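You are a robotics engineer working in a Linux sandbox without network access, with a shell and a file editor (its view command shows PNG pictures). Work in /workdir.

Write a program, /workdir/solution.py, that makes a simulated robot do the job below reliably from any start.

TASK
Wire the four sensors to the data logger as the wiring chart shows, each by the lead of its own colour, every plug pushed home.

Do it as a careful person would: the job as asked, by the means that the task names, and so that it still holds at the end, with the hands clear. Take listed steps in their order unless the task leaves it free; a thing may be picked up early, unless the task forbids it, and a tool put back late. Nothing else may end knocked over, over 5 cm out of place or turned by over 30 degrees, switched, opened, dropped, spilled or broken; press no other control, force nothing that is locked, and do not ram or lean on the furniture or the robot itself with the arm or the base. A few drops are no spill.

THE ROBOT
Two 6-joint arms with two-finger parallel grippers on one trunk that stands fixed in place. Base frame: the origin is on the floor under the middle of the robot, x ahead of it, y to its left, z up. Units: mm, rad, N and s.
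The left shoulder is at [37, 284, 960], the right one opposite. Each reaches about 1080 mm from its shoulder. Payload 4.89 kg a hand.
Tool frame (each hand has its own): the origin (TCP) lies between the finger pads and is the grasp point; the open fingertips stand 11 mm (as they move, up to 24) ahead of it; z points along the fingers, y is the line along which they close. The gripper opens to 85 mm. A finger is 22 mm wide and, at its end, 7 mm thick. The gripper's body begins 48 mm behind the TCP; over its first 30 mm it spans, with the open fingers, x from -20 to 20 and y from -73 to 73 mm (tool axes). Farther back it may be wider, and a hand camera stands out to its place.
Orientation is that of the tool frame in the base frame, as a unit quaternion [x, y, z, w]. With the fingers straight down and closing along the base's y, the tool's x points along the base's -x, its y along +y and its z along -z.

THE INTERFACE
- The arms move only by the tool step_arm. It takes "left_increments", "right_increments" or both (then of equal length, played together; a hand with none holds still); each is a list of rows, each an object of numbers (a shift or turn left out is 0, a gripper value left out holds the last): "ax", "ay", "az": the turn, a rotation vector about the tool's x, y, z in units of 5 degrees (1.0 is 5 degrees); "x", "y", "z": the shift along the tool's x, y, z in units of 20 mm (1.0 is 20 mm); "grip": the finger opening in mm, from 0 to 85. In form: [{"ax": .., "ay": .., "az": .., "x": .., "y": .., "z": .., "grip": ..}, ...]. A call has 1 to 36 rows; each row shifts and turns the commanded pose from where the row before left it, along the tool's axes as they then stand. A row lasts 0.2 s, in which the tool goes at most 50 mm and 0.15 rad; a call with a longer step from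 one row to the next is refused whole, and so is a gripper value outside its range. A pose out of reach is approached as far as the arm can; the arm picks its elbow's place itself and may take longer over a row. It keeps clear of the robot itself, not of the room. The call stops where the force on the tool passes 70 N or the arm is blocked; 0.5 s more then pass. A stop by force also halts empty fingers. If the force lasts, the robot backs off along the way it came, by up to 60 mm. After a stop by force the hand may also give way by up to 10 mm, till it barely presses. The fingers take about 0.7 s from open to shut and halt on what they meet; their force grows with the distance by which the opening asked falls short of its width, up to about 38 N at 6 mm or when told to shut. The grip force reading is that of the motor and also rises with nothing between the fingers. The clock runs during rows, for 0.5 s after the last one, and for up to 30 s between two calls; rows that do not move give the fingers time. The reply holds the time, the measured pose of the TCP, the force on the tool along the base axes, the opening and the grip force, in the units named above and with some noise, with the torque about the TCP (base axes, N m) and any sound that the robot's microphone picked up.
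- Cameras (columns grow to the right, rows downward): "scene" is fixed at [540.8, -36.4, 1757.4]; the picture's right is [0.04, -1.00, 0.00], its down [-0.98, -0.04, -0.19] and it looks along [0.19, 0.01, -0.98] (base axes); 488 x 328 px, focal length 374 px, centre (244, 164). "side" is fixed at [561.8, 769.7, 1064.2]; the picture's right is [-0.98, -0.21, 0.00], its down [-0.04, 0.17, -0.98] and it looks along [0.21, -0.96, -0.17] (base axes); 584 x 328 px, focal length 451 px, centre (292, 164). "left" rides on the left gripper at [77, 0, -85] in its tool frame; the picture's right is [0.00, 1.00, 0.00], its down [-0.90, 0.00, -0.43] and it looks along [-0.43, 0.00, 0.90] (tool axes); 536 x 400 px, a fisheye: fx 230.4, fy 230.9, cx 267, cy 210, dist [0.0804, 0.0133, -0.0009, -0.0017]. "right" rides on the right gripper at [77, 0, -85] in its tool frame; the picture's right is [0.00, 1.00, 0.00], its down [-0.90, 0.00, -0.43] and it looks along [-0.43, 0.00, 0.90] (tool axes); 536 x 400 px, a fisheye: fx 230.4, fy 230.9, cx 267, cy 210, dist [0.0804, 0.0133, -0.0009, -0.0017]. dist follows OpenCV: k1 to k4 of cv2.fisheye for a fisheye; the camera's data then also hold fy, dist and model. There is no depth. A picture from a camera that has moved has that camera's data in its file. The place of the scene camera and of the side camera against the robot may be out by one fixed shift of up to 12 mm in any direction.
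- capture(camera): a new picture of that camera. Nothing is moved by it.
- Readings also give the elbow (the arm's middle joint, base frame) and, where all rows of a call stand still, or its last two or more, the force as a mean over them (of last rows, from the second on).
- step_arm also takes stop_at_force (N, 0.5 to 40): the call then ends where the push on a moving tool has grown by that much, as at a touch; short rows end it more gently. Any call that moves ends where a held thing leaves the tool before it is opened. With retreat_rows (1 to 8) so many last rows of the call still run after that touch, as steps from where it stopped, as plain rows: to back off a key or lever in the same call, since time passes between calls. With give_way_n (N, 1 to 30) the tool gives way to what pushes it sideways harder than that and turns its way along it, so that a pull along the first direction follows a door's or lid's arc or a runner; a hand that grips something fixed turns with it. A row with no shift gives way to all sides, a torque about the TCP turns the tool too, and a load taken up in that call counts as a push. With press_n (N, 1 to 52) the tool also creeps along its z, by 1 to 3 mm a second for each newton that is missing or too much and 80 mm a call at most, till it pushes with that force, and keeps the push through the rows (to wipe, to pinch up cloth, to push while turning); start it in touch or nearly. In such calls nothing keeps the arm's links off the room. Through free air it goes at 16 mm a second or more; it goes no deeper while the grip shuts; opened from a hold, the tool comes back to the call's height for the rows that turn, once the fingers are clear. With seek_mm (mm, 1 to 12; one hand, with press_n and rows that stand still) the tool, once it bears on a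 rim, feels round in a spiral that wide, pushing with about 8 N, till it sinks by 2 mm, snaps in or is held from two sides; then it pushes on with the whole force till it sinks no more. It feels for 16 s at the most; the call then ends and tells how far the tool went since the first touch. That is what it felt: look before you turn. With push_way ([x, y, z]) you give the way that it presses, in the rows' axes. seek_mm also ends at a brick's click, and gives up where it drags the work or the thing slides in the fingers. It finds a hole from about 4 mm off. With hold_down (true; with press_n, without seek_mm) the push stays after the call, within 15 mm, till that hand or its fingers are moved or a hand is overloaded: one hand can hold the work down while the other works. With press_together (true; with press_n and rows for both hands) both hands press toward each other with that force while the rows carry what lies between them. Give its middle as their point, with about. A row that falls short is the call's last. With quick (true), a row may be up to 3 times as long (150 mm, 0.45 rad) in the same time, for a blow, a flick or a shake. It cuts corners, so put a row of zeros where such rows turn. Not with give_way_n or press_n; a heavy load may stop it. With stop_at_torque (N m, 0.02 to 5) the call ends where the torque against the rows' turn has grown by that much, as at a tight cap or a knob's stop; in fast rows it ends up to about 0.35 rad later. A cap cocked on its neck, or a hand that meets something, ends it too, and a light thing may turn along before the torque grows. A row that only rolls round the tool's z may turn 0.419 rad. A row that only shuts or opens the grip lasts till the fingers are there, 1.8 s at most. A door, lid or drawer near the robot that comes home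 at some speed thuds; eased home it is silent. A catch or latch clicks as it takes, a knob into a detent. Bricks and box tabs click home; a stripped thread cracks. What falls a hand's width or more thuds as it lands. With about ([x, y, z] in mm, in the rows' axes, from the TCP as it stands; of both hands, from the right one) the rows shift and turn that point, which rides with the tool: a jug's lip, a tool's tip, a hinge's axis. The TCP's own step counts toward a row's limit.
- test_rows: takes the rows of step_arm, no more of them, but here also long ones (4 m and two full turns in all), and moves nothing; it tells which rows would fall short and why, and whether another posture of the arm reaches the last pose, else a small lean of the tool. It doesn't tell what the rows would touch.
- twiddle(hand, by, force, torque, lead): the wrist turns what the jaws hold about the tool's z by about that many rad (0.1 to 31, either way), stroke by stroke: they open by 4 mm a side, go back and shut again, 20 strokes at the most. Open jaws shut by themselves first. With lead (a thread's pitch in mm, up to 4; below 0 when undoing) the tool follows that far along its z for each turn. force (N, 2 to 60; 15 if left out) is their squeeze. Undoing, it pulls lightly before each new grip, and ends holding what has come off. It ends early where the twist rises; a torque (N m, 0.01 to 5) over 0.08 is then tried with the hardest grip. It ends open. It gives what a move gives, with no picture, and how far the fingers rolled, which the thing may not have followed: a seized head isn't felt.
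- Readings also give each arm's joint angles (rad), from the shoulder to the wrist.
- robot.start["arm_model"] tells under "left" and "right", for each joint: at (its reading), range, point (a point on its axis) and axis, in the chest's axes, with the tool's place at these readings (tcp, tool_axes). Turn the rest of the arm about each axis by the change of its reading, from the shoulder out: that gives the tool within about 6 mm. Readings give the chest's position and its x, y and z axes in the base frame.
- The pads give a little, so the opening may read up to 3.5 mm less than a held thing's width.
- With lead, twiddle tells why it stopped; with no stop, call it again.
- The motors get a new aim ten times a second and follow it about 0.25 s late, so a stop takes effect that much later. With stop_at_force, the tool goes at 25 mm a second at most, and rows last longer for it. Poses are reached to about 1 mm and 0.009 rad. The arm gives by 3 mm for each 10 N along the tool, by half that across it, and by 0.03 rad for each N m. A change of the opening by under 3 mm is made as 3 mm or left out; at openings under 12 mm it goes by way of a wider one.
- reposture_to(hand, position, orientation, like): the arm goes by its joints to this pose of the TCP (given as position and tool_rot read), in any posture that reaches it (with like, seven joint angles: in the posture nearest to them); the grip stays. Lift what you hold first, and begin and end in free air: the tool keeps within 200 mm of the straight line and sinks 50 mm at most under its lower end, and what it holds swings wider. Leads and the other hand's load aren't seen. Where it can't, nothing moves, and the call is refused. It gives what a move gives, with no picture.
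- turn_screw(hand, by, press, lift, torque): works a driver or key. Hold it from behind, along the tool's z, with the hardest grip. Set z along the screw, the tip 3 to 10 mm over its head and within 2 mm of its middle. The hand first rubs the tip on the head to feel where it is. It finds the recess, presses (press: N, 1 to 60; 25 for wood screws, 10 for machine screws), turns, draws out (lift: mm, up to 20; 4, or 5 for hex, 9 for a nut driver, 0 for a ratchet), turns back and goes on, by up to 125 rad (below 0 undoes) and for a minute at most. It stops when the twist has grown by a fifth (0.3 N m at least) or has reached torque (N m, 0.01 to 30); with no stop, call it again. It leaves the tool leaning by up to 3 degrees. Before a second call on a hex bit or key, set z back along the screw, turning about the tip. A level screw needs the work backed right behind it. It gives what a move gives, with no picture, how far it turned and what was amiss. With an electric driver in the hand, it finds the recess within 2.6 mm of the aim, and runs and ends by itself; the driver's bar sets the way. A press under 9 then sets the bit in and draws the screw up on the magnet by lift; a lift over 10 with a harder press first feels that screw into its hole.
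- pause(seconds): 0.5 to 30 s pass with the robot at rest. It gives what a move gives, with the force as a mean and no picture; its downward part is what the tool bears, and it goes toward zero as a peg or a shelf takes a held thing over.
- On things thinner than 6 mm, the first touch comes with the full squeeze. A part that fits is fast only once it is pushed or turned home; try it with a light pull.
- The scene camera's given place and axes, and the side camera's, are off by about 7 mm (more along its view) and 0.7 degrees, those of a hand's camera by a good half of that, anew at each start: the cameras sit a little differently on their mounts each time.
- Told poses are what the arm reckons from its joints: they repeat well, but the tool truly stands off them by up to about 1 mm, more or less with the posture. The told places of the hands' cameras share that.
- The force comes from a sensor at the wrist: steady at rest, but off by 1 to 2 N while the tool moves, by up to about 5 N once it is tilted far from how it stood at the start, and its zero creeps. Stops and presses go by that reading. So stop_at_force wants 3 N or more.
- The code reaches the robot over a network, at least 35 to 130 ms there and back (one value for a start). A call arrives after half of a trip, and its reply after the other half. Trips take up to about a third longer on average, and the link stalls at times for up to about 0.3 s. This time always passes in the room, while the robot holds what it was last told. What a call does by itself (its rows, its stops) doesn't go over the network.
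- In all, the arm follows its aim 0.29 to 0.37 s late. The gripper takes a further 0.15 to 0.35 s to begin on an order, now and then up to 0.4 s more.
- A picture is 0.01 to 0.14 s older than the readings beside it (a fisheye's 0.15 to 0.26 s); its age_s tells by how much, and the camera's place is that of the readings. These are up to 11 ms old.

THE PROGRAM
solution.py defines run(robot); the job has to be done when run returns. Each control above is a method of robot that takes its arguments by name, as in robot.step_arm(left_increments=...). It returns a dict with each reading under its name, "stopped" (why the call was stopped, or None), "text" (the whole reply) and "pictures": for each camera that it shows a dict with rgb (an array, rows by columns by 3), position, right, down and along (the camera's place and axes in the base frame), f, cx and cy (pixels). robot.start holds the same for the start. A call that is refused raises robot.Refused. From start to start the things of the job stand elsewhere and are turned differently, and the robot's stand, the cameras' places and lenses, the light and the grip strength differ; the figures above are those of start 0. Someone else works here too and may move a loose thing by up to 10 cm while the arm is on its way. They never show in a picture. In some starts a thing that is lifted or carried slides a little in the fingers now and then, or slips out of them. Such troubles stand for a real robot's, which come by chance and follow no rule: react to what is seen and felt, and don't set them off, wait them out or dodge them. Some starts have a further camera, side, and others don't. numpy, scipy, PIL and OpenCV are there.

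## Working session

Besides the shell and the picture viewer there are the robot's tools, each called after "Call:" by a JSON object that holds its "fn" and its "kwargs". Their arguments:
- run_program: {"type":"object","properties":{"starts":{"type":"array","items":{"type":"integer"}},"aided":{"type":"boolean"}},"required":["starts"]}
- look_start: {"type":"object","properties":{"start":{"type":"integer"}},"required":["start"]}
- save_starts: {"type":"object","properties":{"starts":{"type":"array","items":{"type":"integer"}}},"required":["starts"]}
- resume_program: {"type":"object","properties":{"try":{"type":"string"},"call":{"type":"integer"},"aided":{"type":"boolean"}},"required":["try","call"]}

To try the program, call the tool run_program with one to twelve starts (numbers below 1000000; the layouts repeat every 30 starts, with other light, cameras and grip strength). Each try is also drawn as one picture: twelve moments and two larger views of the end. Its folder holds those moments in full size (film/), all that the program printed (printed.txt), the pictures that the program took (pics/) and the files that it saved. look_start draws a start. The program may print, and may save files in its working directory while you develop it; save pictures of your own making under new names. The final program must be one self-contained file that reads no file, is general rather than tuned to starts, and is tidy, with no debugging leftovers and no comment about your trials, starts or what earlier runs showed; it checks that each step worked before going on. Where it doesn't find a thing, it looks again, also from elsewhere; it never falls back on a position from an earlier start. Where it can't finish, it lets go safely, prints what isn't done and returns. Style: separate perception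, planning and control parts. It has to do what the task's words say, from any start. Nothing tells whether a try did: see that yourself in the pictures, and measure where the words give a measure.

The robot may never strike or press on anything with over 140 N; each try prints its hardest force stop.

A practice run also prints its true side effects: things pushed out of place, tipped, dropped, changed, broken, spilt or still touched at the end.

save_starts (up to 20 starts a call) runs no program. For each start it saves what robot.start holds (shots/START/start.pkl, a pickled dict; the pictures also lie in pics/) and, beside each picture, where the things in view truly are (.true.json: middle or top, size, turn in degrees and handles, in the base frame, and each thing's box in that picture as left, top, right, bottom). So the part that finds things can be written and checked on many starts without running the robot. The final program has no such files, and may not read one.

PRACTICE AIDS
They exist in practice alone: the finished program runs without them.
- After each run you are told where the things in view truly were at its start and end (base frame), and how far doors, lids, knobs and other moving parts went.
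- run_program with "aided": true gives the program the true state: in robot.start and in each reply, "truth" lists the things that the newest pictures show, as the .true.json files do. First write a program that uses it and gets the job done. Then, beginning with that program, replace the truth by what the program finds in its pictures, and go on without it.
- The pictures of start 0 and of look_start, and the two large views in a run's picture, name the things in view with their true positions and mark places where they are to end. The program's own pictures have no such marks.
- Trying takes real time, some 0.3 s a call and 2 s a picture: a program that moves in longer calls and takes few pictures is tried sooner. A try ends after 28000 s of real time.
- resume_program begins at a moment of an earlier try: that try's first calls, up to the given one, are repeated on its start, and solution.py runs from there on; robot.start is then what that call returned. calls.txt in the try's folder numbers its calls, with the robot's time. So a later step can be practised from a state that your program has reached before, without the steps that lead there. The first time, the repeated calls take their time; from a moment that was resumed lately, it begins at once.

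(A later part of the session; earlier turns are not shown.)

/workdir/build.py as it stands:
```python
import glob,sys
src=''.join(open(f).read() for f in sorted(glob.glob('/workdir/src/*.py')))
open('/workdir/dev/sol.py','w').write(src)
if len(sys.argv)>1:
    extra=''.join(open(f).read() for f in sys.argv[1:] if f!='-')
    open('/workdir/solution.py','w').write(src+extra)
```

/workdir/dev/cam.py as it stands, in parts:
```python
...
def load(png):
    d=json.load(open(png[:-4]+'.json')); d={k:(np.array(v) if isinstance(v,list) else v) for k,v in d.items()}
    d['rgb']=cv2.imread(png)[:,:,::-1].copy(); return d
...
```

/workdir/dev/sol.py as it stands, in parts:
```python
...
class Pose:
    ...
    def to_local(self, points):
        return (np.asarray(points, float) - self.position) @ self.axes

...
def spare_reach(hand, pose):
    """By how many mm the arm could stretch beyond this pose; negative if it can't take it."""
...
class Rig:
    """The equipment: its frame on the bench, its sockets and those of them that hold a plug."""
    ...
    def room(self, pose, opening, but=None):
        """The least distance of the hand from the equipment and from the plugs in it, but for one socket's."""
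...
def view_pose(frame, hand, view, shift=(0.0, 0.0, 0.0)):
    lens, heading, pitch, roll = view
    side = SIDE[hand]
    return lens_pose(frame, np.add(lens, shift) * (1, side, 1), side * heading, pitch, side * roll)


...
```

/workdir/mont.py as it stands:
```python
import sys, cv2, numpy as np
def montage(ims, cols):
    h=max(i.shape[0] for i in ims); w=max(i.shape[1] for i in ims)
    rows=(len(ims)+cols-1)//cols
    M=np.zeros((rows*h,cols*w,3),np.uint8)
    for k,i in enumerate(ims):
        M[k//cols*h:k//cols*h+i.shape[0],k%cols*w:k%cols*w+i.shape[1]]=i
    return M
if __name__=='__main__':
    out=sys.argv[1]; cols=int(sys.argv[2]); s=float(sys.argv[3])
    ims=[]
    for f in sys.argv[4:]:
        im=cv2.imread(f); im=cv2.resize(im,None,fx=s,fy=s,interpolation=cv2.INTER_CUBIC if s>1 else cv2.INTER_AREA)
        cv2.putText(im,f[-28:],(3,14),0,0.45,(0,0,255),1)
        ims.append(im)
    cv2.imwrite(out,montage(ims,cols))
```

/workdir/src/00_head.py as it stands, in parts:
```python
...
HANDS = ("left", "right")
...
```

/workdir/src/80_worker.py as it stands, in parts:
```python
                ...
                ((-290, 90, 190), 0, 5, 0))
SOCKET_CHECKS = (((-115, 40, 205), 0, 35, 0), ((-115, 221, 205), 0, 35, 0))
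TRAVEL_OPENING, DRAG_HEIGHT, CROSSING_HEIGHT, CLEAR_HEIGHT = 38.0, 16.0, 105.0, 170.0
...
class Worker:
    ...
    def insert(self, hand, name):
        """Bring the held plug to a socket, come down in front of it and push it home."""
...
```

```bash
cd /workdir; cat src/70_arms.py src/75_inspect.py src/90_job.py; cat dev/log.py
```

```text
# =============================================================================
# Control: the arms
# =============================================================================

ROW_SHIFT, ROW_TURN, MOST_ROWS = 20.0, 5.0, 36
WIDE_OPEN = 85.0


def row_between(start, goal):
    shift = start.to_local(goal.position) / ROW_SHIFT
    turn = Rotation.from_matrix(start.axes.T @ goal.axes).as_rotvec(degrees=True) / ROW_TURN
    return dict(zip(("x", "y", "z", "ax", "ay", "az"), map(float, [*shift, *turn])))


class Arms:
    """Moves the hands, keeps the latest readings and takes pictures."""

    def __init__(self, robot):
        self.robot = robot
        self.reading = dict(robot.start)
        self.mounts = {hand: np.zeros(6) for hand in HANDS}
        self.sounds = []

    def pose(self, hand):
        return Pose(np.array(self.reading[f"{hand}_position"], float),
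                    Rotation.from_quat(self.reading[f"{hand}_tool_rot"]).as_matrix())

    def opening(self, hand):
        return float(self.reading[f"{hand}_opening"])

    def force(self, hand):
        return np.array(self.reading[f"{hand}_ft_force"], float)

    def heard(self, sound):
        return any(sound in line for line in self.sounds)

    def step(self, rows, **options):
        """Play the rows of one or both hands; tells why the robot stopped early, if it did."""
        try:
            self.reading.update(self.robot.step_arm(**{f"{hand}_increments": r for hand, r in rows.items()}, **options))
        except self.robot.Refused as refusal:
            return str(refusal)
        self.sounds += [line for line in self.reading["text"].splitlines() if line.startswith("heard")]
        return self.reading["stopped"]

    def follow(self, routes, step=40.0, grip=None, settle=2, **options):
        """Take one or both hands through their waypoints, `step` mm a row, and let them settle."""
        rows = {}
        for hand, route in routes.items():
            poses = [self.pose(hand)]
            for waypoint in route:
                poses += poses_between(poses[-1], waypoint, step)
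            rows[hand] = [row_between(a, b) for a, b in zip(poses, poses[1:])]
            if grip is not None:
                rows[hand][0]["grip"] = float(grip)
        count = max(map(len, rows.values())) + settle
        rows = {hand: r + [{}] * (count - len(r)) for hand, r in rows.items()}
        for first in range(0, count, MOST_ROWS):
            stopped = self.step({hand: r[first:first + MOST_ROWS] for hand, r in rows.items()}, **options)
            if stopped:
                return stopped
        return None

    def go(self, hand, *route, **options):
        return self.follow({hand: route}, **options)

    def place_exactly(self, hand, goal, tolerance=0.45):
        for _ in range(3):
            if np.linalg.norm(self.pose(hand).position - goal.position) < tolerance:
                break
            self.go(hand, goal, step=10.0, settle=1)

    def grip(self, hand, opening):
        self.step({hand: [{"grip": float(opening)}, {}]})
        return self.opening(hand)

    def look(self, hand):
        reply = self.robot.capture(camera=hand)
        return View(reply["pictures"][hand], self.pose(hand), self.opening(hand), self.mounts[hand])


# =============================================================================
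# Control: getting to know the equipment
# =============================================================================

# Views are (place of the lens in the bench frame, heading, pitch, roll) for the left hand; the right mirrors them.
SOCKET_VIEWS = (((-195, 40, 120), 0, 45, 0), ((-155, 60, 150), 0, 14, 0), ((-165, 0, 105), 35, 40, 0),
                ((-175, 130, 120), 0, 35, -25), ((-180, 200, 85), 0, 47, 0), ((-160, 250, 105), -38, 38, 0))
CHART_VIEWS = (((-110, 10, 175), 0, 72, 0), ((-60, 60, 215), -8, 66, 0), ((-60, -30, 215), 8, 66, 0))
FIRST_LOOKS = ((620.0, 150.0, 960.0), (660.0, 190.0, 1000.0), (580.0, 120.0, 990.0))


class Trouble(Exception):
    """A step did not work out."""


def other_hand(hand):
    return HANDS[1 - HANDS.index(hand)]


def view_pose(frame, hand, view, shift=(0.0, 0.0, 0.0)):
    lens, heading, pitch, roll = view
    side = SIDE[hand]
    return lens_pose(frame, np.add(lens, shift) * (1, side, 1), side * heading, pitch, side * roll)


def parked(frame, hand):
    return Pose(np.array([520.0, SIDE[hand] * 380.0, frame.position[2] + 280.0]), tool_axes(0.0, 20.0))


def must(stopped):
    if stopped:
        raise Trouble(f"a move was stopped ({stopped})")


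def find_equipment(arms):
    """The bench frame and the sensors' places along it, to about a centimetre."""
    for x, y, z in FIRST_LOOKS:
        must(arms.follow({hand: [Pose(np.array([x, SIDE[hand] * y, z]), tool_axes(0.0, 30.0))] for hand in HANDS}))
        views = [arms.look(hand) for hand in HANDS]
        height = find_bench_height(views)
        row = height and find_sensor_row(views, height)
        if row:
            return row
    raise Trouble("the sensors were not found")


def look_in_turn(arms, frame, views, shift=(0.0, 0.0, 0.0)):
    """Each hand takes these views while the other keeps out of the way."""
    taken = []
    for hand in HANDS:
        must(arms.go(other_hand(hand), parked(frame, other_hand(hand))))
        for view in views:
            must(arms.go(hand, view_pose(frame, hand, view, shift)))
            taken.append((hand, arms.look(hand)))
    return taken


def measure_sockets(arms, frame, places):
    """The rig with all its sockets; this also calibrates the hand cameras."""
    taken = []
    for shift in ((0.0, 0.0, 0.0), (-15.0, 20.0, 10.0), (-10.0, -20.0, 20.0)):
        taken += look_in_turn(arms, frame, SOCKET_VIEWS, shift)
        channels = next((found for _, view in taken if (found := find_channels(view, frame)) is not None), None)
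        if channels is None:
            continue
        depth, _, height = frame.to_local(channels.mean(axis=0))
        sockets = dict(enumerate(channels, 1))
        sockets.update({colour: frame.to_base([depth, place, height]) for colour, place in places.items()})
        for within in (14.0, 8.0, 4.0):
            sightings = [Sighting(hand, view, name, view.project(ring)) for hand, view in taken for name in sockets
                         if (ring := find_ring(view, frame, sockets[name], within)) is not None]
            heading, sockets, mounts, misfit = calibrate(sightings, frame, sockets)
            for hand, view in taken:
                view.camera = view.corrected(mounts[hand])
        if misfit < 0.35 and all(sum(s.socket == name for s in sightings) >= 2 for name in sockets):
            arms.mounts = mounts
            middle = np.mean([sockets[channel] for channel in range(1, CHANNELS + 1)], axis=0)
            return Rig(bench_frame(middle - SOCKET_HEIGHT * UP, heading), sockets, {})
    raise Trouble("the sockets were not found")


def read_wiring(arms, frame):
    """The channel of each colour, read from the chart until the readings leave no doubt."""
    evidence = np.zeros((len(COLOURS), CHANNELS))
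    for view in CHART_VIEWS:
        for _, picture in look_in_turn(arms, frame, [view]):
            fits = read_chart(picture, frame)
            if fits is not None and fits.max(axis=1).min() > 0.8:
                evidence -= np.log(1.0 - fits ** 2)
        channels, ranked = evidence.argmax(axis=1) + 1, np.sort(evidence, axis=1)
        if (ranked[:, -1] - ranked[:, -2]).min() > 1.0 and len(set(channels)) == len(COLOURS):
            return dict(zip(COLOURS, map(int, channels)))
    raise Trouble("the wiring chart could not be read")


# =============================================================================
# The job
# =============================================================================

MOST_ACTIONS, MOST_BLANK_LOOKS, LOOSE_GAP = 50, 4, 2.5


def account(rig, wiring, views):
    """The scene in these views, and those of the filled sockets whose plugs are still home."""
    colours = {name: colour for colour in COLOURS for name in (wiring[colour], colour)}
    gaps = {name: plug_gap(views, rig.plug_in(name, colour)) for name, colour in colours.items()}
    home = {name: colour for name, colour in rig.filled.items() if not gaps[name] > LOOSE_GAP}
    unseated = {name: rig.plug_in(name, colours[name], gap) for name, gap in gaps.items()
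                if name not in home and np.isfinite(gap)}
    standing = [rig.plug_in(name, colour) for name, colour in home.items()] + list(unseated.values())
    return replace(read_bench(views, rig.frame, standing), unseated=unseated), home


def survey(worker, wiring):
    """Look over the bench and update which sockets are filled.

    The sockets get a close look if one has changed and when all are filled; the bench does if a plug is missing.
    """
    rig = worker.rig
    views = worker.look_over()
    scene, home = account(rig, wiring, views)
    standing = list(home.values()) + [plug.colour for plug in scene.unseated.values()]
    further = ()
    if home != rig.filled or scene.unseated or len(home) == PLUGS:
        further += SOCKET_CHECKS
    if any(len(scene.ends_of(colour)) + standing.count(colour) != 2 for colour in COLOURS):
        further += CLOSER_VIEWS
    if further:
        scene, home = account(rig, wiring, views + worker.look_closer(further))
    rig.filled = home
    return scene


def wire_all(worker, wiring):
    """Look and act in turn until all plugs are seen to be home or nothing more can be done."""
    rig, random = worker.rig, np.random.default_rng(0)
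    tried, blank_looks = [], 0
    for _ in range(MOST_ACTIONS):
        action, filled = None, len(rig.filled)
        try:
            scene = survey(worker, wiring)
            if len(rig.filled) == PLUGS:
                return
            filled = len(rig.filled)
            planner = Planner(rig, scene, wiring, tried, random)
            action = planner.next_action()
            if action is None:
                raise Trouble("no way was found to take the remaining plugs")
            worker.perform(action, planner)
            tried.append((action, True))
        except Trouble:
            if action is not None:
                tried.append((action, False))
            elif (blank_looks := blank_looks + 1) > MOST_BLANK_LOOKS:
                raise
        if len(rig.filled) > filled:
            tried, blank_looks = [], 0
    survey(worker, wiring)


def run(robot):
    arms = Arms(robot)
    try:
        frame, places = find_equipment(arms)
        rig = measure_sockets(arms, frame, places)
        wiring = read_wiring(arms, rig.frame)
    except Trouble as trouble:
        print(f"Nothing is wired: {trouble}.")
        return
    worker = Worker(arms, rig)
    try:
        wire_all(worker, wiring)
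    except Trouble as trouble:
        print(f"Stopped: {trouble}.")
    for hand in HANDS:
        with suppress(Trouble):
            worker.park(hand)
    undone = [f"the {colour} lead is not in " + ("its sensor" if name == colour else f"channel {name}")
              for colour in COLOURS for name in (wiring[colour], colour) if name not in rig.filled]
    print("Not done: " + "; ".join(undone) + "." if undone else "All four sensors are wired.")


# ---- development logging (not part of the final program)
import pickle, time, inspect, sys
np.set_printoptions(precision=1,suppress=True,linewidth=200)
_N=[0]; _A=[None]; _LOG=open('log.txt','w')
def log(*a):
    print(f"[{_A[0].reading['t']:6.1f} v{_N[0]}]" if _A[0] else '',*a,file=_LOG,flush=True)
def _look(self,hand):
    _A[0]=self
    reply=self.robot.capture(camera=hand)
    pic=dict(reply["pictures"][hand]); rgb=pic.pop('rgb')
    _N[0]+=1
    tag=[f.function for f in inspect.stack()[1:5] if not f.function.startswith('<') and f.function!='look'][0]
    pickle.dump(dict(pic=pic,png=cv2.imencode('.png',rgb)[1],hand=hand,pos=self.pose(hand).position,axes=self.pose(hand).axes,opening=self.opening(hand),mount=self.mounts[hand],truth=reply.get('truth'),t=self.reading['t']),open(f'v{_N[0]:03d}_{hand[0]}_{tag}.pkl','wb'))
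    self.truth=reply.get('truth')
    for l in reply['text'].splitlines():
        if l.startswith('heard'): log('   capture',l)
    return View(reply["pictures"][hand], self.pose(hand), self.opening(hand), self.mounts[hand])
Arms.look=_look
_step=Arms.step; _C=[0]
def _step2(self,rows,**o):
    _A[0]=self; r=_step(self,rows,**o); _C[0]+=1
    extra=[l for l in self.reading['text'].splitlines() if not l.startswith(('left_','right_','chest','t:','left joints','right joints','stops so far'))]
    who=[f.function for f in inspect.stack()[1:9] if f.function not in('follow','go','_step2','w','carry','<genexpr>')][:2]
    if (r or extra or 'press_n' in o) and not (who[0]=='touch_down' and 'heard' not in str(extra)):
        h=list(rows)[0]
        log('    step',who,{k:v for k,v in o.items() if k!='push_way'},self.pose(h).position,tool_angles(self.pose(h).axes),'F',self.reading[h+'_ft_force'],'o',self.opening(h),' / '.join(e[:70] for e in extra))
    return r
Arms.step=_step2
def _pl(p): return f"{p.colour[0]}{_RIG[0].frame.to_local(p.middle)} h{heading_of(p.axis):.0f}"+(f" t{np.degrees(np.arcsin(p.axis[2])):.0f}" if abs(p.axis[2])>0.01 else '')
_RIG=[None]
def wrapf(owner,name,before=None,after=None):
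    get=(lambda: owner[name]) if isinstance(owner,dict) else (lambda: getattr(owner,name))
    f=get()
    def w(*a,**k):
        if before: before(*a,**k)
        t=time.process_time()
        try: r=f(*a,**k)
        except Trouble as e:
            if name=='perform': log('  TROUBLE',e)
            raise
        if after: after(r,time.process_time()-t,*a,**k)
        return r
    if isinstance(owner,dict): owner[name]=w
    else: setattr(owner,name,w)
G=globals()
def _rig(r,t,arms,*a):
    _RIG[0]=r; pickle.dump((r.frame.position,r.frame.axes,r.sockets,arms.mounts),open('cal.pk','wb')); log('rig',r.frame.position,round(heading_of(r.inward),2))
wrapf(G,'measure_sockets',after=_rig)
wrapf(G,'read_wiring',after=lambda r,t,*a: log('wiring',r))
def _sv(r,t,w,*a,**k):
    log(f'scene ({t:.0f}s) calls {_C[0]+_N[0]}',' '.join(_pl(e.plug)+(' X%s'%np.where(e.crossed)[0][:1] if e.crossed.any() else '') for e in r.ends),'filled',list(w.rig.filled),list(r.unseated or '') or '')
    pickle.dump(dict(plugs=[(e.plug.colour,e.plug.middle,e.plug.axis,e.course,e.crossed) for e in r.ends],cords=r.cords,filled=dict(w.rig.filled),edge=r.edge),open(f's{_N[0]:03d}.pk','wb'))
wrapf(G,'survey',after=_sv)
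_GAPS=[]
def _gap(r,t,v,h):
    f=any(np.linalg.norm(_RIG[0].plug_in(n,c).middle-h.middle)<1 for n,c in _RIG[0].filled.items())
    if (f and (not r<=1.8 or len(v)>4)) or (not f and r!=np.inf): log('  gap' if not (f and r<=1.8) else '  okgap',h.colour,_RIG[0].frame.to_local(h.middle)[1].round(),round(r,1))
wrapf(G,'plug_gap',after=_gap)
wrapf(Worker,'perform',before=lambda s,a,p: log('ACTION',a.kind,_pl(a.plug),tuple(vars(a.grasp).values()),_pl(a.target) if isinstance(a.target,Plug) else a.target,'aloft '+_pl(a.aloft) if a.aloft else ''))
wrapf(Planner,'next_action',after=lambda r,t,*a: t>8 and log(f'  planned {t:.0f}s'))
wrapf(Worker,'close_in',after=lambda r,t,s,h,a,f: log('  close_in shift',r[0].middle-a.plug.middle,f'raised {r[1]:.1f}'))
for _n in ('pick_plug','pick_cord'): wrapf(Worker,_n,after=lambda r,t,s,h,*a,**k: log('  picked',s.arms.opening(h),s.held.middle,'p%.0f'%np.degrees(np.arctan2(s.held.axis[2],-s.held.axis[0]))))
def _fit(r,t,views,g,**k):
    who=inspect.stack()[2].function
    if who=='see_in_hand':
        T=views[0].tool; tr=[T.to_local(x['centre']) for x in (_A[0].truth or []) if x['name']==g.colour+' plug']
        log('  in hand',g.in_local(T).middle,'->',r[0].in_local(T).middle,f'mis {r[1]:.2f}','truth',min(tr,key=np.linalg.norm) if tr else None)
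    elif who=='find_plug_again' and r[1]>0.2: log(f'  hover mis {r[1]:.2f}')
wrapf(G,'fit_plug',after=_fit)
wrapf(Worker,'feel_hole',before=lambda s,h,p: log('  push to',p.position,tool_angles(p.axes)))
wrapf(G,'find_ring',after=lambda r,t,v,f,g,w: _RIG[0] and log('  ring',None if r is None else r-g))
```

```bash
cd /workdir; cat dev/util.py | head -60; ls runs | tail -12
```

```text
import sys,pickle,glob,os,json,time
sys.path.insert(0,'/workdir'); sys.path.insert(0,'/workdir/dev')
from sol import *
from mont import montage
np.set_printoptions(precision=2,suppress=True,linewidth=200)
def oldview(f,hand,mount=np.zeros(6)):
    d=pickle.load(open(f,'rb')); s=d['state']
    return View(d['pic'],Pose(np.array(s[hand+'_position']),Rotation.from_quat(s[hand+'_tool_rot']).as_matrix()),s[hand+'_opening'],mount)
def u8(im): return np.ascontiguousarray(np.clip(im*220,0,255).astype(np.uint8)[...,::-1])
def big(im,s): return cv2.resize(im,None,fx=s,fy=s,interpolation=cv2.INTER_CUBIC)
def tintimg(t):
    C=dict(red=(1,0,0),yellow=(1,1,0),green=(0,1,0),blue=(0.2,0.4,1))
    return sum(t[c][...,None]*np.array(C[c]) for c in C)
def getview(f,mount=None):
    d=pickle.load(open(f,'rb')); pic=dict(d['pic']); pic['rgb']=cv2.imdecode(d['png'],1)
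    v=View(pic,Pose(d['pos'],d['axes']),d['opening'],d['mount'] if mount is None else mount); v.hand=d['hand']; v.truth=d['truth']; v.rgb=pic['rgb']; v.name=os.path.basename(f)[:-4]; v.t=d['t']
    return v
def views(run,pat='',**k): return [getview(f,**k) for f in sorted(glob.glob(f'{run}/v[0-9]*{pat}*.pkl'))]
def calrun(r):
    p,a,sockets,mounts=pickle.load(open(r+'/cal.pk','rb'))
    fr=Pose(p,a); c=np.mean([sockets[k] for k in range(1,7)],axis=0); fr=Pose(np.array([c[0],c[1],c[2]-45.0]),a)
    vs=[getview(f,mounts['left' if '_l_' in f else 'right']) for f in sorted(glob.glob(f'{r}/v[0-9]*.pkl'))]
    rig=Rig(fr,sockets,{})
    for v in vs:
        for c in COLOURS: v.backdrop[c]=outline_mask(v,[fr.to_base(box_corners(*zip(*rig.sensor_box(c))))],1)
    return vs,fr,sockets,mounts
def truthplugs(*vs):
    out={}
    for v in vs:
        for t in v.truth or []:
            if 'plug' in t['name']: out[(t['name'].split()[0],tuple(t['centre']))]=t
    return [(k[0],np.array(k[1]),t) for k,t in out.items()]
def drawplug(v,p,im,s=1,col=(255,0,255)):
    for part in (BODY,RELIEF,COLLAR,((15,3),(25,3))):
        q=v.project(plug_rims(p,part))
        h=cv2.convexHull(((q+0.5)*s-0.5).astype(np.float32))
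        cv2.polylines(im,[np.int32(h*16)],True,col,1,cv2.LINE_AA,4)
def plugcrop(v,p,s=4,half=40):
    im=big(u8(v.image),s); drawplug(v,p,im,s); c=(v.project(p.middle)*s).astype(int); h=half*s
    im=cv2.copyMakeBorder(im,h,h,h,h,0); c=np.clip(c,0,np.array(im.shape[1::-1])-2*h)
    return im[c[1]:c[1]+2*h,c[0]:c[0]+2*h]
BGR=dict(red=(0,0,255),yellow=(0,220,255),green=(0,200,0),blue=(255,120,0))
def topmap(fr,view,plugs,cords,s=1.3,W=760):
    g=Grid.around(fr.to_base([-120,0,4]),-fr.axes[:,0],-fr.axes[:,1],300,W,1/s)
    P=g.points()
    if isinstance(view,list):
        d=np.array([np.linalg.norm(P-v.camera.position,axis=2)+1e4*(v.sample(v.clear,P)<0.9) for v in view]).argmin(axis=0)
        im=u8(np.choose(d[...,None],[v.sample(v.image,P) for v in view]))
    else: im=u8(view.sample(view.image,P))
    im2=np.full_like(im,60)
    if cords:
        allp=[(p,c) for c,pts in cords.items() for p in pts]; allp.sort(key=lambda x:x[0][2])
        for p,c in allp:
            r,k=g.index(p); h=(p[2]-fr.position[2])/50
            cv2.circle(im2,(int(k),int(r)),1,tuple(int(x*(1-h)+255*h) for x in BGR[c]),-1)
    for p in plugs:
        for I in (im,im2):
            a,b=[tuple(int(x) for x in g.index(p.at(t))[::-1]) for t in (-25,25)]
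            cv2.arrowedLine(I,a,b,(255,0,255),1,tipLength=0.2)
    return im,im2
014_start175
014_start176
014_start177
014_start178
014_start179
014_start182
015_start183
015_start186
015_start190
015_start194
015_start197
015_start203
```

```bash
cd /workdir; python3 build.py; cat > dev/roomchk.py <<'E'
from util import *
import glob
for V in [((-115, 40, 205), 0, 35, 0),((-115, 221, 205), 0, 35, 0),((-135, 221, 205), 0, 35, 0),((-135, 221, 215), 0, 35, 0),((-140, 221, 205), 0, 33, 0),((-125, 221, 205), 0, 25, 0),((-130, 221, 205), 0, 28, 0),((-150, 221, 200), 0, 35, 0)]:
    out=[]
    for r in sorted(glob.glob('/workdir/runs/014_*')):
        p,a,sockets,mounts=pickle.load(open(r+'/cal.pk','rb'))
        fr=Pose(p,a); rig=Rig(fr,sockets,{n:c for c,k in dict(yellow=1,green=3,red=4,blue=6).items() for n in (c,k)})
        for h in HANDS:
            P=view_pose(fr,h,V)
            out.append((rig.room(P,38),spare_reach(h,P),*fr.to_local(P.position)))
    out=np.array(out); print(V,out.min(0),out.max(0))
E
cd dev; python3 roomchk.py
```

```text
((-115, 40, 205), 0, 35, 0) [ 30.    58.62  -3.17 -40.   179.54] [ 30.   194.92  -3.17  40.   179.54]
((-115, 221, 205), 0, 35, 0) [  -5.91  140.96   -3.17 -221.    179.54] [ -5.   239.05  -3.17 221.   179.54]
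((-135, 221, 205), 0, 35, 0) [  13.26  159.64  -23.17 -221.    179.54] [ 13.26 259.04 -23.17 221.   179.54]
((-135, 221, 215), 0, 35, 0) [  13.26  158.    -23.17 -221.    189.54] [ 13.26 257.11 -23.17 221.   189.54]
((-140, 221, 205), 0, 33, 0) [  19.65  159.96  -29.13 -221.    175.65] [ 19.65 259.2  -29.13 221.   175.65]
((-125, 221, 205), 0, 25, 0) [  11.81  127.48  -19.29 -221.    160.51] [ 11.81 223.97 -19.29 221.   160.51]
((-130, 221, 205), 0, 28, 0) [  13.83  139.27  -22.11 -221.    166.1 ] [ 13.83 236.72 -22.11 221.   166.1 ]
((-150, 221, 200), 0, 35, 0) [  28.26  174.39  -38.17 -221.    174.54] [ 28.26 274.94 -38.17 221.   174.54]
```

```bash
cd /workdir; python3 - <<'E'
import sys; sys.path.insert(0,'dev'); from ed import sub
sub('80_worker.py',"((-115, 221, 205), 0, 35, 0))","((-140, 221, 205), 0, 33, 0))")
E
python3 build.py dev/log.py dev/fault.py; python3 -c "import ast;ast.parse(open('solution.py').read())"; cat dev/brief.py
```

```text
import sys,re,glob
full='-a' in sys.argv
for name in [a for a in sys.argv[1:] if a!='-a']:
  for r in sorted(glob.glob(f'/workdir/runs/*{name}')):
    out=[]
    for l in open(r+'/log.txt'):
        l=re.sub(r' +',' ',l.rstrip()); m=re.match(r'\[ ?([\d.]+) (v\d+)\] ?(.*)',l)
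        if not m: continue
        t,v,s=m.groups(); s=s.strip()
        add=lambda x: out.__setitem__(-1,out[-1]+' §'+x) if out else out.append('§'+x)
        if s.startswith('ACTION'):
            s=re.sub(r'\.0\b','',s[7:]).replace("'",'').replace(', ',',').replace('left','L').replace('right','R').replace('[ ','[').replace(' ]',']'); s=re.sub(r'(\d)\.\d?',r'\1',s)
            out.append(f'{v} '+re.sub(r' 467\].*',']',s).replace(',-3)',')').replace(' 7]',']'))
            if not s.startswith('wire'): add('')
            probes=0
        elif s.startswith('TROUBLE'): add('!! '+s[8:70])
        elif s.startswith('step') and "'feel_hole'" in s and 'stop_at' in s and "'press'" not in s:
            probes+=1
            if probes>1: add('probe')
        elif s.startswith('step') and 'stopped' in s: add('{stop %s%s}'%(re.search(r"\['(\w+)'",s).group(1),' HARD' if 'passed its' in s else '' if 'changed by' in s else ' '+s[s.index('hand):')+7:] if 'hand):' in s else s[-60:]))
        elif s.startswith('gap'): add('<'+s+'>')
        elif s.startswith('hover mis') and float(s.split()[-1])>0.3: add(s)
        elif s.startswith('ring None'): add(s)
        elif s.startswith(('planned','FAULT ','offset')): add(s)
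        elif s.startswith('in hand') and float(s.split('mis ')[1].split()[0])>0.22: add('in hand mis '+s.split('mis ')[1].split()[0])
        elif s.startswith('close_in') and float(s.split()[-1])>1.2: add('raised '+s.split()[-1])
        elif s.startswith('scene') and glob.glob(f'{r}/v{int(v[1:])-4:03d}_*closer*'): add('closer')
        if 'heard' in s and not s.endswith('heard: snap'): add('HEARD '+s[s.index('heard')+6:][:25])
    print('==',r[14:],len(out),'actions',t,'s')
    for o in out:
        if full or '§' in o: print(' ',o.replace('§',''))
```

Call:
{"fn": "run_program", "kwargs": {"starts": [213,216,220,224,227,233], "aided": true}}

```text
start 213: the program ran to its end; ended at 1885 s after 674 calls; force stops 0; side effects: none; picture: runs/016_start213/film.png
truly, at the start (base frame, mm): red lead middle [660.0, -127.0, 743.0]; red plug middle [659.0, -10.0, 747.0], turned -4.0 degrees; red plug middle [700.0, -17.0, 747.0], turned 170.0 degrees; yellow lead middle [821.0, 254.0, 743.0]; yellow plug middle [782.0, 145.0, 747.0], turned -14.0 degrees; yellow plug middle [822.0, 134.0, 747.0], turned 163.0 degrees; blue lead middle [709.0, 313.0, 743.0]; blue plug middle [668.0, 202.0, 747.0], turned -9.0 degrees; blue plug middle [709.0, 195.0, 747.0], turned 169.0 degrees; green lead middle [817.0, -114.0, 743.0]; green plug middle [766.0, -19.0, 747.0], turned -147.0 degrees; green plug middle [800.0, 5.0, 747.0], turned -146.0 degrees; sieve lid middle [710.0, 495.0, 754.0], turned -90.0 degrees; black sieve middle [825.0, 495.0, 756.0], turned -110.0 degrees; teal sieve middle [705.0, 610.0, 756.0], turned -98.0 degrees; cell head middle [800.0, -450.0, 765.0], turned -90.0 degrees
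truly, at the end (base frame, mm): red lead middle [754.0, 150.0, 776.0]; red plug middle [835.0, 8.0, 785.0], turned -79.0 degrees; red plug middle [835.0, 293.0, 785.0], turned 90.0 degrees; yellow lead middle [724.0, 143.0, 761.0]; yellow plug middle [834.0, 110.0, 786.0], turned 85.0 degrees; yellow plug middle [835.0, 198.0, 785.0], turned 94.0 degrees; blue lead middle [665.0, -77.0, 723.0]; blue plug middle [605.0, -88.0, 561.0], turned -93.0 degrees; blue plug middle [835.0, -60.0, 785.0], turned 92.0 degrees; green lead middle [750.0, -97.0, 772.0]; green plug middle [835.0, 42.0, 785.0], turned -90.0 degrees; green plug middle [835.0, -243.0, 785.0], turned 89.0 degrees; sieve lid middle [710.0, 495.0, 754.0], turned -90.0 degrees; bleed cap middle [690.0, -535.0, 752.0], turned -90.0 degrees; sheathed clay specimen middle [710.0, -605.0, 778.0], turned -90.0 degrees; cell head middle [800.0, -450.0, 765.0], turned -90.0 degrees
Stopped: no way was found to take the remaining plugs.
Not done: the blue lead is not in its sensor.

start 216: the program ran to its end; ended at 1978 s after 697 calls; force stops 0; side effects: none; picture: runs/016_start216/film.png
truly, at the start (base frame, mm): red lead middle [725.0, -161.0, 743.0]; red plug middle [658.0, -64.0, 747.0], turned 30.0 degrees; red plug middle [697.0, -47.0, 747.0], turned -157.0 degrees; yellow lead middle [755.0, 190.0, 743.0]; yellow plug middle [771.0, 75.0, 747.0], turned -52.0 degrees; yellow plug middle [814.0, 85.0, 747.0], turned -164.0 degrees; blue lead middle [753.0, 179.0, 746.0]; blue plug middle [675.0, 93.0, 747.0], turned 150.0 degrees; blue plug middle [710.0, 66.0, 747.0], turned 150.0 degrees; green lead middle [816.0, -150.0, 743.0]; green plug middle [769.0, -47.0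, 747.0], turned -159.0 degrees; green plug middle [808.0, -31.0, 747.0], turned -158.0 degrees; sieve lid middle [710.0, 495.0, 754.0], turned -90.0 degrees; black sieve middle [825.0, 495.0, 756.0], turned -110.0 degrees; teal sieve middle [705.0, 610.0, 756.0], turned -98.0 degrees; yellow sieve middle [818.0, 615.0, 756.0], turned -92.0 degrees
truly, at the end (base frame, mm): red lead middle [750.0, 151.0, 772.0]; red plug middle [835.0, 292.0, 785.0], turned -89.0 degrees; red plug middle [835.0, 8.0, 785.0], turned 91.0 degrees; yellow lead middle [724.0, 141.0, 762.0]; yellow plug middle [835.0, 110.0, 785.0], turned 88.0 degrees; yellow plug middle [835.0, 199.0, 785.0], turned 91.0 degrees; blue lead middle [731.0, -122.0, 773.0]; blue plug middle [835.0, -60.0, 785.0], turned 87.0 degrees; blue plug middle [835.0, -149.0, 785.0], turned 90.0 degrees; green lead middle [662.0, 63.0, 721.0]; green plug middle [834.0, 42.0, 785.0], turned 88.0 degrees; green plug middle [601.0, 66.0, 555.0], turned 76.0 degrees; sieve lid middle [710.0, 495.0, 754.0], turned -90.0 degrees; bleed cap middle [690.0, -535.0, 752.0], turned -90.0 degrees; sheathed clay specimen middle [710.0, -605.0, 778.0], turned -90.0 degrees; cell head middle [800.0, -450.0, 765.0], turned -90.0 degrees
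Stopped: no way was found to take the remaining plugs.
Not done: the green lead is not in its sensor.

start 220: the program ran to its end; ended at 1826 s after 645 calls; force stops 0; side effects: none; picture: runs/016_start220/film.png
truly, at the start (base frame, mm): red lead middle [729.0, -156.0, 743.0]; red plug middle [663.0, -59.0, 747.0], turned 30.0 degrees; red plug middle [702.0, -42.0, 747.0], turned -157.0 degrees; yellow lead middle [819.0, 189.0, 743.0]; yellow plug middle [786.0, 76.0, 747.0], turned -7.0 degrees; yellow plug middle [827.0, 71.0, 747.0], turned 153.0 degrees; blue lead middle [679.0, 180.0, 743.0]; blue plug middle [665.0, 64.0, 747.0], turned 5.0 degrees; blue plug middle [707.0, 66.0, 747.0], turned -178.0 degrees; green lead middle [808.0, -269.0, 743.0]; green plug middle [753.0, -172.0, 747.0], turned 30.0 degrees; green plug middle [790.0, -152.0, 747.0], turned -151.0 degrees; sieve lid middle [710.0, 445.0, 754.0], turned -90.0 degrees; cell head middle [800.0, -500.0, 765.0], turned -90.0 degrees
truly, at the end (base frame, mm): red lead middle [751.0, 98.0, 781.0]; red plug middle [835.0, -42.0, 785.0], turned -87.0 degrees; red plug middle [835.0, 243.0, 785.0], turned 91.0 degrees; yellow lead middle [723.0, 102.0, 761.0]; yellow plug middle [835.0, 60.0, 785.0], turned 105.0 degrees; yellow plug middle [835.0, 149.0, 785.0], turned 97.0 degrees; blue lead middle [734.0, -163.0, 759.0]; blue plug middle [835.0, -110.0, 785.0], turned -90.0 degrees; blue plug middle [835.0, -199.0, 785.0], turned 91.0 degrees; green lead middle [662.0, 1.0, 719.0]; green plug middle [835.0, -8.0, 785.0], turned -90.0 degrees; green plug middle [602.0, -9.0, 559.0], turned 76.0 degrees; sieve lid middle [710.0, 445.0, 754.0], turned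 -90.0 degrees; teal sieve middle [705.0, 560.0, 756.0], turned -98.0 degrees; bleed cap middle [690.0, -585.0, 752.0], turned -90.0 degrees; cell head middle [800.0, -500.0, 765.0], turned -90.0 degrees
Stopped: no way was found to take the remaining plugs.
Not done: the green lead is not in its sensor.

start 224: the program ran to its end; ended at 1557 s after 551 calls; force stops 0; side effects: none; picture: runs/016_start224/film.png
truly, at the start (base frame, mm): red lead middle [678.0, -50.0, 741.0]; red plug middle [712.0, 63.0, 746.0], turned -28.0 degrees; red plug middle [749.0, 43.0, 746.0], turned -28.0 degrees; yellow lead middle [814.0, 263.0, 743.0]; yellow plug middle [821.0, 145.0, 747.0], turned 14.0 degrees; yellow plug middle [862.0, 155.0, 747.0], turned -175.0 degrees; blue lead middle [669.0, 294.0, 740.0]; blue plug middle [694.0, 178.0, 746.0], turned -156.0 degrees; blue plug middle [733.0, 195.0, 746.0], turned -156.0 degrees; green lead middle [764.0, -129.0, 743.0]; green plug middle [816.0, -24.0, 747.0], turned -22.0 degrees; green plug middle [850.0, -49.0, 747.0], turned 142.0 degrees; sieve lid middle [760.0, 545.0, 754.0], turned -90.0 degrees
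truly, at the end (base frame, mm): red lead middle [712.0, 65.0, 718.0]; red plug middle [651.0, 75.0, 553.0], turned -90.0 degrees; red plug middle [885.0, 58.0, 785.0], turned -87.0 degrees; yellow lead middle [773.0, 202.0, 760.0]; yellow plug middle [885.0, 160.0, 785.0], turned 145.0 degrees; yellow plug middle [885.0, 249.0, 784.0], turned 98.0 degrees; blue lead middle [783.0, -57.0, 760.0]; blue plug middle [885.0, -11.0, 785.0], turned -90.0 degrees; blue plug middle [885.0, -99.0, 785.0], turned 90.0 degrees; green lead middle [715.0, 80.0, 719.0]; green plug middle [884.0, 92.0, 785.0], turned -89.0 degrees; green plug middle [659.0, 64.0, 555.0], turned 91.0 degrees; bleed cap middle [740.0, -485.0, 752.0], turned -90.0 degrees; sheathed clay specimen middle [760.0, -555.0, 778.0], turned -90.0 degrees; sieve lid middle [760.0, 545.0, 754.0], turned -90.0 degrees; cell head middle [850.0, -400.0, 765.0], turned -90.0 degrees
Stopped: no way was found to take the remaining plugs.
Not done: the red lead is not in its sensor; the green lead is not in its sensor.

start 227: the program ran to its end; ended at 1780 s after 616 calls; force stops 0; side effects: red lead a on the floor; red lead b on the floor; picture: runs/016_start227/film.png
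truly, at the start (base frame, mm): red lead middle [704.0, -169.0, 743.0]; red plug middle [714.0, -52.0, 747.0], turned -9.0 degrees; red plug middle [755.0, -63.0, 747.0], turned 164.0 degrees; yellow lead middle [866.0, 300.0, 743.0]; yellow plug middle [807.0, 205.0, 747.0], turned -34.0 degrees; yellow plug middle [842.0, 182.0, 747.0], turned -34.0 degrees; blue lead middle [761.0, 280.0, 743.0]; blue plug middle [708.0, 175.0, 747.0], turned -15.0 degrees; blue plug middle [748.0, 163.0, 747.0], turned 162.0 degrees; green lead middle [855.0, -45.0, 743.0]; green plug middle [831.0, 70.0, 747.0], turned 16.0 degrees; green plug middle [873.0, 71.0, 747.0], turned -180.0 degrees; sieve lid middle [760.0, 545.0, 754.0], turned -90.0 degrees; cell head middle [850.0, -400.0, 765.0], turned -90.0 degrees; black sieve middle [875.0, 545.0, 756.0], turned -110.0 degrees; bleed cap middle [740.0, -485.0, 752.0], turned -90.0 degrees
truly, at the end (base frame, mm): red lead middle [580.0, -118.0, 5.0]; red plug middle [432.0, -133.0, 6.0], turned 99.0 degrees; red plug middle [701.0, -203.0, 6.0], turned 74.0 degrees; yellow lead middle [776.0, 185.0, 762.0]; yellow plug middle [884.0, 160.0, 785.0], turned 87.0 degrees; yellow plug middle [885.0, 248.0, 785.0], turned 91.0 degrees; blue lead middle [708.0, -116.0, 720.0]; blue plug middle [885.0, -99.0, 785.0], turned 93.0 degrees; blue plug middle [654.0, -120.0, 567.0], turned 152.0 degrees; green lead middle [715.0, 68.0, 721.0]; green plug middle [651.0, 66.0, 561.0], turned -76.0 degrees; green plug middle [885.0, 91.0, 785.0], turned 88.0 degrees; bleed cap middle [740.0, -485.0, 752.0], turned -90.0 degrees; sheathed clay specimen middle [760.0, -555.0, 778.0], turned -90.0 degrees; sieve lid middle [760.0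, 545.0, 754.0], turned -90.0 degrees; cell head middle [850.0, -400.0, 765.0], turned -90.0 degrees
Stopped: no way was found to take the remaining plugs.
Not done: the red lead is not in channel 4; the red lead is not in its sensor; the green lead is not in its sensor; the blue lead is not in channel 6.

start 233: the program ran to its end; ended at 1922 s after 692 calls; force stops 0; side effects: none; picture: runs/016_start233/film.png
truly, at the start (base frame, mm): red lead middle [618.0, -255.0, 740.0]; red plug middle [653.0, -142.0, 746.0], turned -29.0 degrees; red plug middle [690.0, -163.0, 746.0], turned -30.0 degrees; yellow lead middle [705.0, 217.0, 743.0]; yellow plug middle [754.0, 110.0, 747.0], turned 35.0 degrees; yellow plug middle [789.0, 134.0, 747.0], turned -154.0 degrees; blue lead middle [653.0, 72.0, 743.0]; blue plug middle [696.0, -37.0, 747.0], turned 36.0 degrees; blue plug middle [732.0, -15.0, 747.0], turned -149.0 degrees; green lead middle [772.0, -279.0, 743.0]; green plug middle [770.0, -161.0, 747.0], turned 6.0 degrees; green plug middle [812.0, -168.0, 747.0], turned 170.0 degrees
truly, at the end (base frame, mm): red lead middle [753.0, 100.0, 766.0]; red plug middle [835.0, -42.0, 785.0], turned 91.0 degrees; red plug middle [834.0, 242.0, 785.0], turned 90.0 degrees; yellow lead middle [664.0, 73.0, 717.0]; yellow plug middle [835.0, 60.0, 785.0], turned -92.0 degrees; yellow plug middle [603.0, 88.0, 556.0], turned 88.0 degrees; blue lead middle [723.0, -157.0, 760.0]; blue plug middle [835.0, -199.0, 785.0], turned 113.0 degrees; blue plug middle [835.0, -110.0, 784.0], turned 94.0 degrees; green lead middle [753.0, -147.0, 764.0]; green plug middle [835.0, -8.0, 785.0], turned -144.0 degrees; green plug middle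 [835.0, -293.0, 785.0], turned 89.0 degrees; sieve lid middle [710.0, 445.0, 754.0], turned -90.0 degrees; teal sieve middle [705.0, 560.0, 756.0], turned -98.0 degrees; bleed cap middle [690.0, -585.0, 752.0], turned -90.0 degrees; cell head middle [800.0, -500.0, 765.0], turned -90.0 degrees
Stopped: no way was found to take the remaining plugs.
Not done: the yellow lead is not in its sensor.
```

```bash
cd /workdir; python3 dev/brief.py '016_*'
```

```text
== 016_start213 12 actions 1863.3 s
  v20 wire b[-182 177] h-100 (L,25,0,0,27) blue aloft b[-91 1] FAULT partial !! injected partial <gap blue -174.0 4.9> <gap blue -174.0 5.1>
  v31 reseat b[-20 -173 45] h0 (R,20,0,0,22) blue  FAULT unplug HEARD  pop <gap blue -174.0 inf> <gap blue -174.0 inf>
  v46 wire b[-136 -255] h-36 (R,20,0,0,27) blue FAULT dropedge !! injected drop closer
  v59 wire y[-68 120] h-103 (L,15,0,0,20) 1 aloft y[-91 220] FAULT unplug HEARD  pop <gap yellow 85.0 inf> <gap yellow 85.0 inf> closer
  v78 wire y[-44 88] h9 (L,20,0,0,27) 1 aloft y[-91 220] closer
  v93 wire y[-164 254] h56 (L,20,0,0,27) yellow closer
  v108 wire g[-83 -43] h123 (R,20,0,-12,25) 3 aloft g[-46 -118] closer
  v123 wire g[-97 -138] h-14 (R,20,0,0,27) green {stop withdraw} closer
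  v138 pull r[-172 -152 2] h85 (R,10,0,0,24,0) r[-184 -292 2] h85  closer
  v151 wire r[-196 -156] h78 (L,20,0,0,27) 4 aloft r[-91 178] closer
  v166 wire r[-156 194] h66 (L,20,0,0,27) red closer closer closer closer closer
== 016_start216 14 actions 1953.1 s
  v55 wire g[-170 -134] h-54 (R,20,0,0,27) green FAULT dropedge HEARD  thud !! injected drop closer
  v68 move b[-184 95] h-159 (L,20,0,180,20) b[-150 -30] h-90  raised 2.7 closer
  v81 move b[-149 -28 10] h-88 t-16 (R,20,0,204,31,9) b[-125 -60] h-90  closer
  v94 wire b[-190 -38] h-126 (L,25,0,0,27) blue aloft b[-106 -78] FAULT partial !! injected partial <gap blue -174.0 0.9> <gap blue -174.0 1.4> closer
  v113 reseat b[-16 -173 44] h-0 (R,20,0,0,22) blue  closer
  v125 wire b[-120 -38] h42 (L,20,0,0,27) 6 FAULT loosen <gap blue -85.0 4.0> <gap blue -85.0 3.6> closer
  v144 reseat b[-18 -85 45] h-0 (L,20,0,0,22) 6  HEARD  pop !! the plug did not click home closer
  v156 wire b[-97 -39 9] h69 t-6 (R,20,0,0,27) 6 FAULT dropready !! injected drop closer
  v170 wire b[-78 -87] h67 (R,15,0,0,27) 6 closer closer closer closer closer
== 016_start220 11 actions 1800.1 s
  v20 wire g[-60 -126] h118 (R,15,-6,0,20) green aloft g[-121 -192] FAULT unplug HEARD  pop <gap green -267.0 inf> <gap green -267.0 inf>
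  v38 wire g[-162 -157] h-52 (R,20,0,0,27) green FAULT dropedge !! injected drop closer
  v51 wire b[-142 91] h-86 (R,20,0,0,27) 6 aloft b[-106 -220] FAULT dropready !! injected drop closer
  v65 wire y[-64 102] h-96 (L,20,0,0,27) 1 aloft y[-106 220] closer
  v80 wire y[-160 245] h58 (L,20,0,0,27) yellow FAULT unplug HEARD  pop <gap yellow 174.0 inf> <gap yellow 174.0 inf> closer
  v99 wire y[-34 179] h9 (L,20,0,0,27) yellow closer
  v114 wire b[-164 -245] h-60 (R,20,0,0,27) 6 aloft b[-106 -220] closer
  v129 wire b[-147 -222] h-94 (R,20,0,0,27) blue closer
  v144 wire r[-176 -21] h117 (L,20,0,0,20) 4 aloft r[-106 178] closer
  v159 wire r[-159 190] h48 (L,20,0,0,27) red closer closer closer closer closer
== 016_start224 9 actions 1531.8 s
  v22 wire g[-83 -98] h53 (R,25,0,0,27) 3 aloft g[-76 -118] FAULT unplug HEARD  pop <gap green 17.0 inf> <gap green 17.0 inf>
  v40 wire g[-139 -159] h-50 (R,20,0,0,27) green FAULT dropedge HEARD  thud !! injected drop closer
  v53 wire b[-206 103] h-65 (L,20,0,0,27) 6 aloft b[-106 50] closer
  v68 wire b[-168 79] h49 (R,20,0,0,27) blue {stop withdraw} closer
  v83 wire y[-79 70] h-75 (L,20,0,0,27) 1 aloft y[-106 220] closer
  v98 wire y[-162 248] h59 (L,20,0,0,27) yellow closer
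  v113 wire r[-150 -31] h62 (L,20,0,0,27) 4 aloft r[-106 178] closer
  v128 wire r[-166 194] h59 (L,20,0,0,27) red FAULT dropedge HEARD  thud !! injected drop closer closer closer closer closer
== 016_start227 12 actions 1760.6 s
  v20 wire g[-69 -4] h89 (R,25,0,0,27) 3 aloft g[-46 -158] FAULT unplug HEARD  pop <gap green 17.0 inf> <gap green 17.0 inf>
  v31 wire g[-116 -182 10] h-48 t-6 (R,25,0,0,27) 3 aloft g[-46 -158] ring None
  v38 wire g[-147 -188 9] h-99 t-7 (R,20,0,0,27) green FAULT dropedge HEARD  thud, thud, thud !! injected drop <gap yellow 85.0 -11.4> closer
  v51 reseat y[-3 85 45] h-0 (L,20,0,0,22) 1  {stop reseat} !! a move was stopped (stopped in row 9 (left hand): the force on <gap yellow 85.0 -11.0> closer
  v63 reseat y[-4 85 45] h-0 (L,20,0,0,22) 1  {stop reseat} !! a move was stopped (stopped in row 11 (left hand): the force o <gap yellow 85.0 -10.8> closer
  v75 wire b[-192 101] h-107 (L,25,0,0,27) blue aloft b[-106 21] <gap yellow 85.0 -10.5> closer
  v90 reseat y[-4 85 45] h-0 (L,20,0,0,22) 1  {stop reseat} !! a move was stopped (stopped in row 10 (left hand): the force o <gap yellow 85.0 -10.5> closer
  v102 reseat y[-4 85 45] h-0 (L,20,0,0,22) 1  {stop reseat} !! a move was stopped (stopped in row 10 (left hand): the force o <gap yellow 85.0 -10.6> closer
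  v114 wire b[-165 47] h57 (R,20,0,0,27) 6 FAULT dropedge !! injected drop <gap yellow 85.0 -10.6> closer
  v127 wire y[-93 131] h-123 (L,20,0,0,27) 1 aloft y[-106 220] FAULT unplug HEARD  pop <gap yellow 85.0 inf> <gap yellow 85.0 inf> closer
  v146 wire y[-47 90] h2 (L,20,0,0,27) 1 aloft y[-106 220] closer
  v161 wire y[-175 237] h50 (L,20,0,0,27) yellow closer closer closer closer closer
== 016_start233 12 actions 1900.5 s
  v22 wire y[-95 134] h-56 (L,20,0,0,27) 1 aloft y[-91 220] FAULT loosen <gap yellow 85.0 2.9> <gap yellow 85.0 2.5>
  v33 reseat y[-17 85 45] h0 (L,20,0,0,22) 1  HEARD  pop !! the plug did not click home closer
  v44 wire y[-145 258] h48 (L,20,0,0,27) yellow FAULT dropedge HEARD  thud !! injected drop closer
  v57 wire r[-196 -116] h60 (L,20,0,0,27) red aloft r[-76 192] FAULT dropbox !! injected drop closer
  v70 wire r[-31 -84] h-25 (L,20,0,0,27) 4 aloft r[-76 118] FAULT unplug HEARD  pop <gap red -17.0 inf> <gap red -17.0 inf> closer
  v89 wire r[-140 138] h48 (L,20,0,0,27) red aloft r[-76 192] closer
  v104 wire r[-118 135] h-67 (L,20,0,0,27) 4 closer
  v119 wire g[-80 -136] h81 (R,20,0,0,27) 3 aloft g[-106 -118] closer
  v134 wire g[-167 -144] h-60 (R,20,0,0,27) green closer
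  v149 wire b[-153 -12] h-57 (R,20,0,0,27) blue aloft b[-78 -7] closer
  v164 wire b[-151 -14] h56 (L,20,0,0,27) 6 closer closer closer closer closer
```

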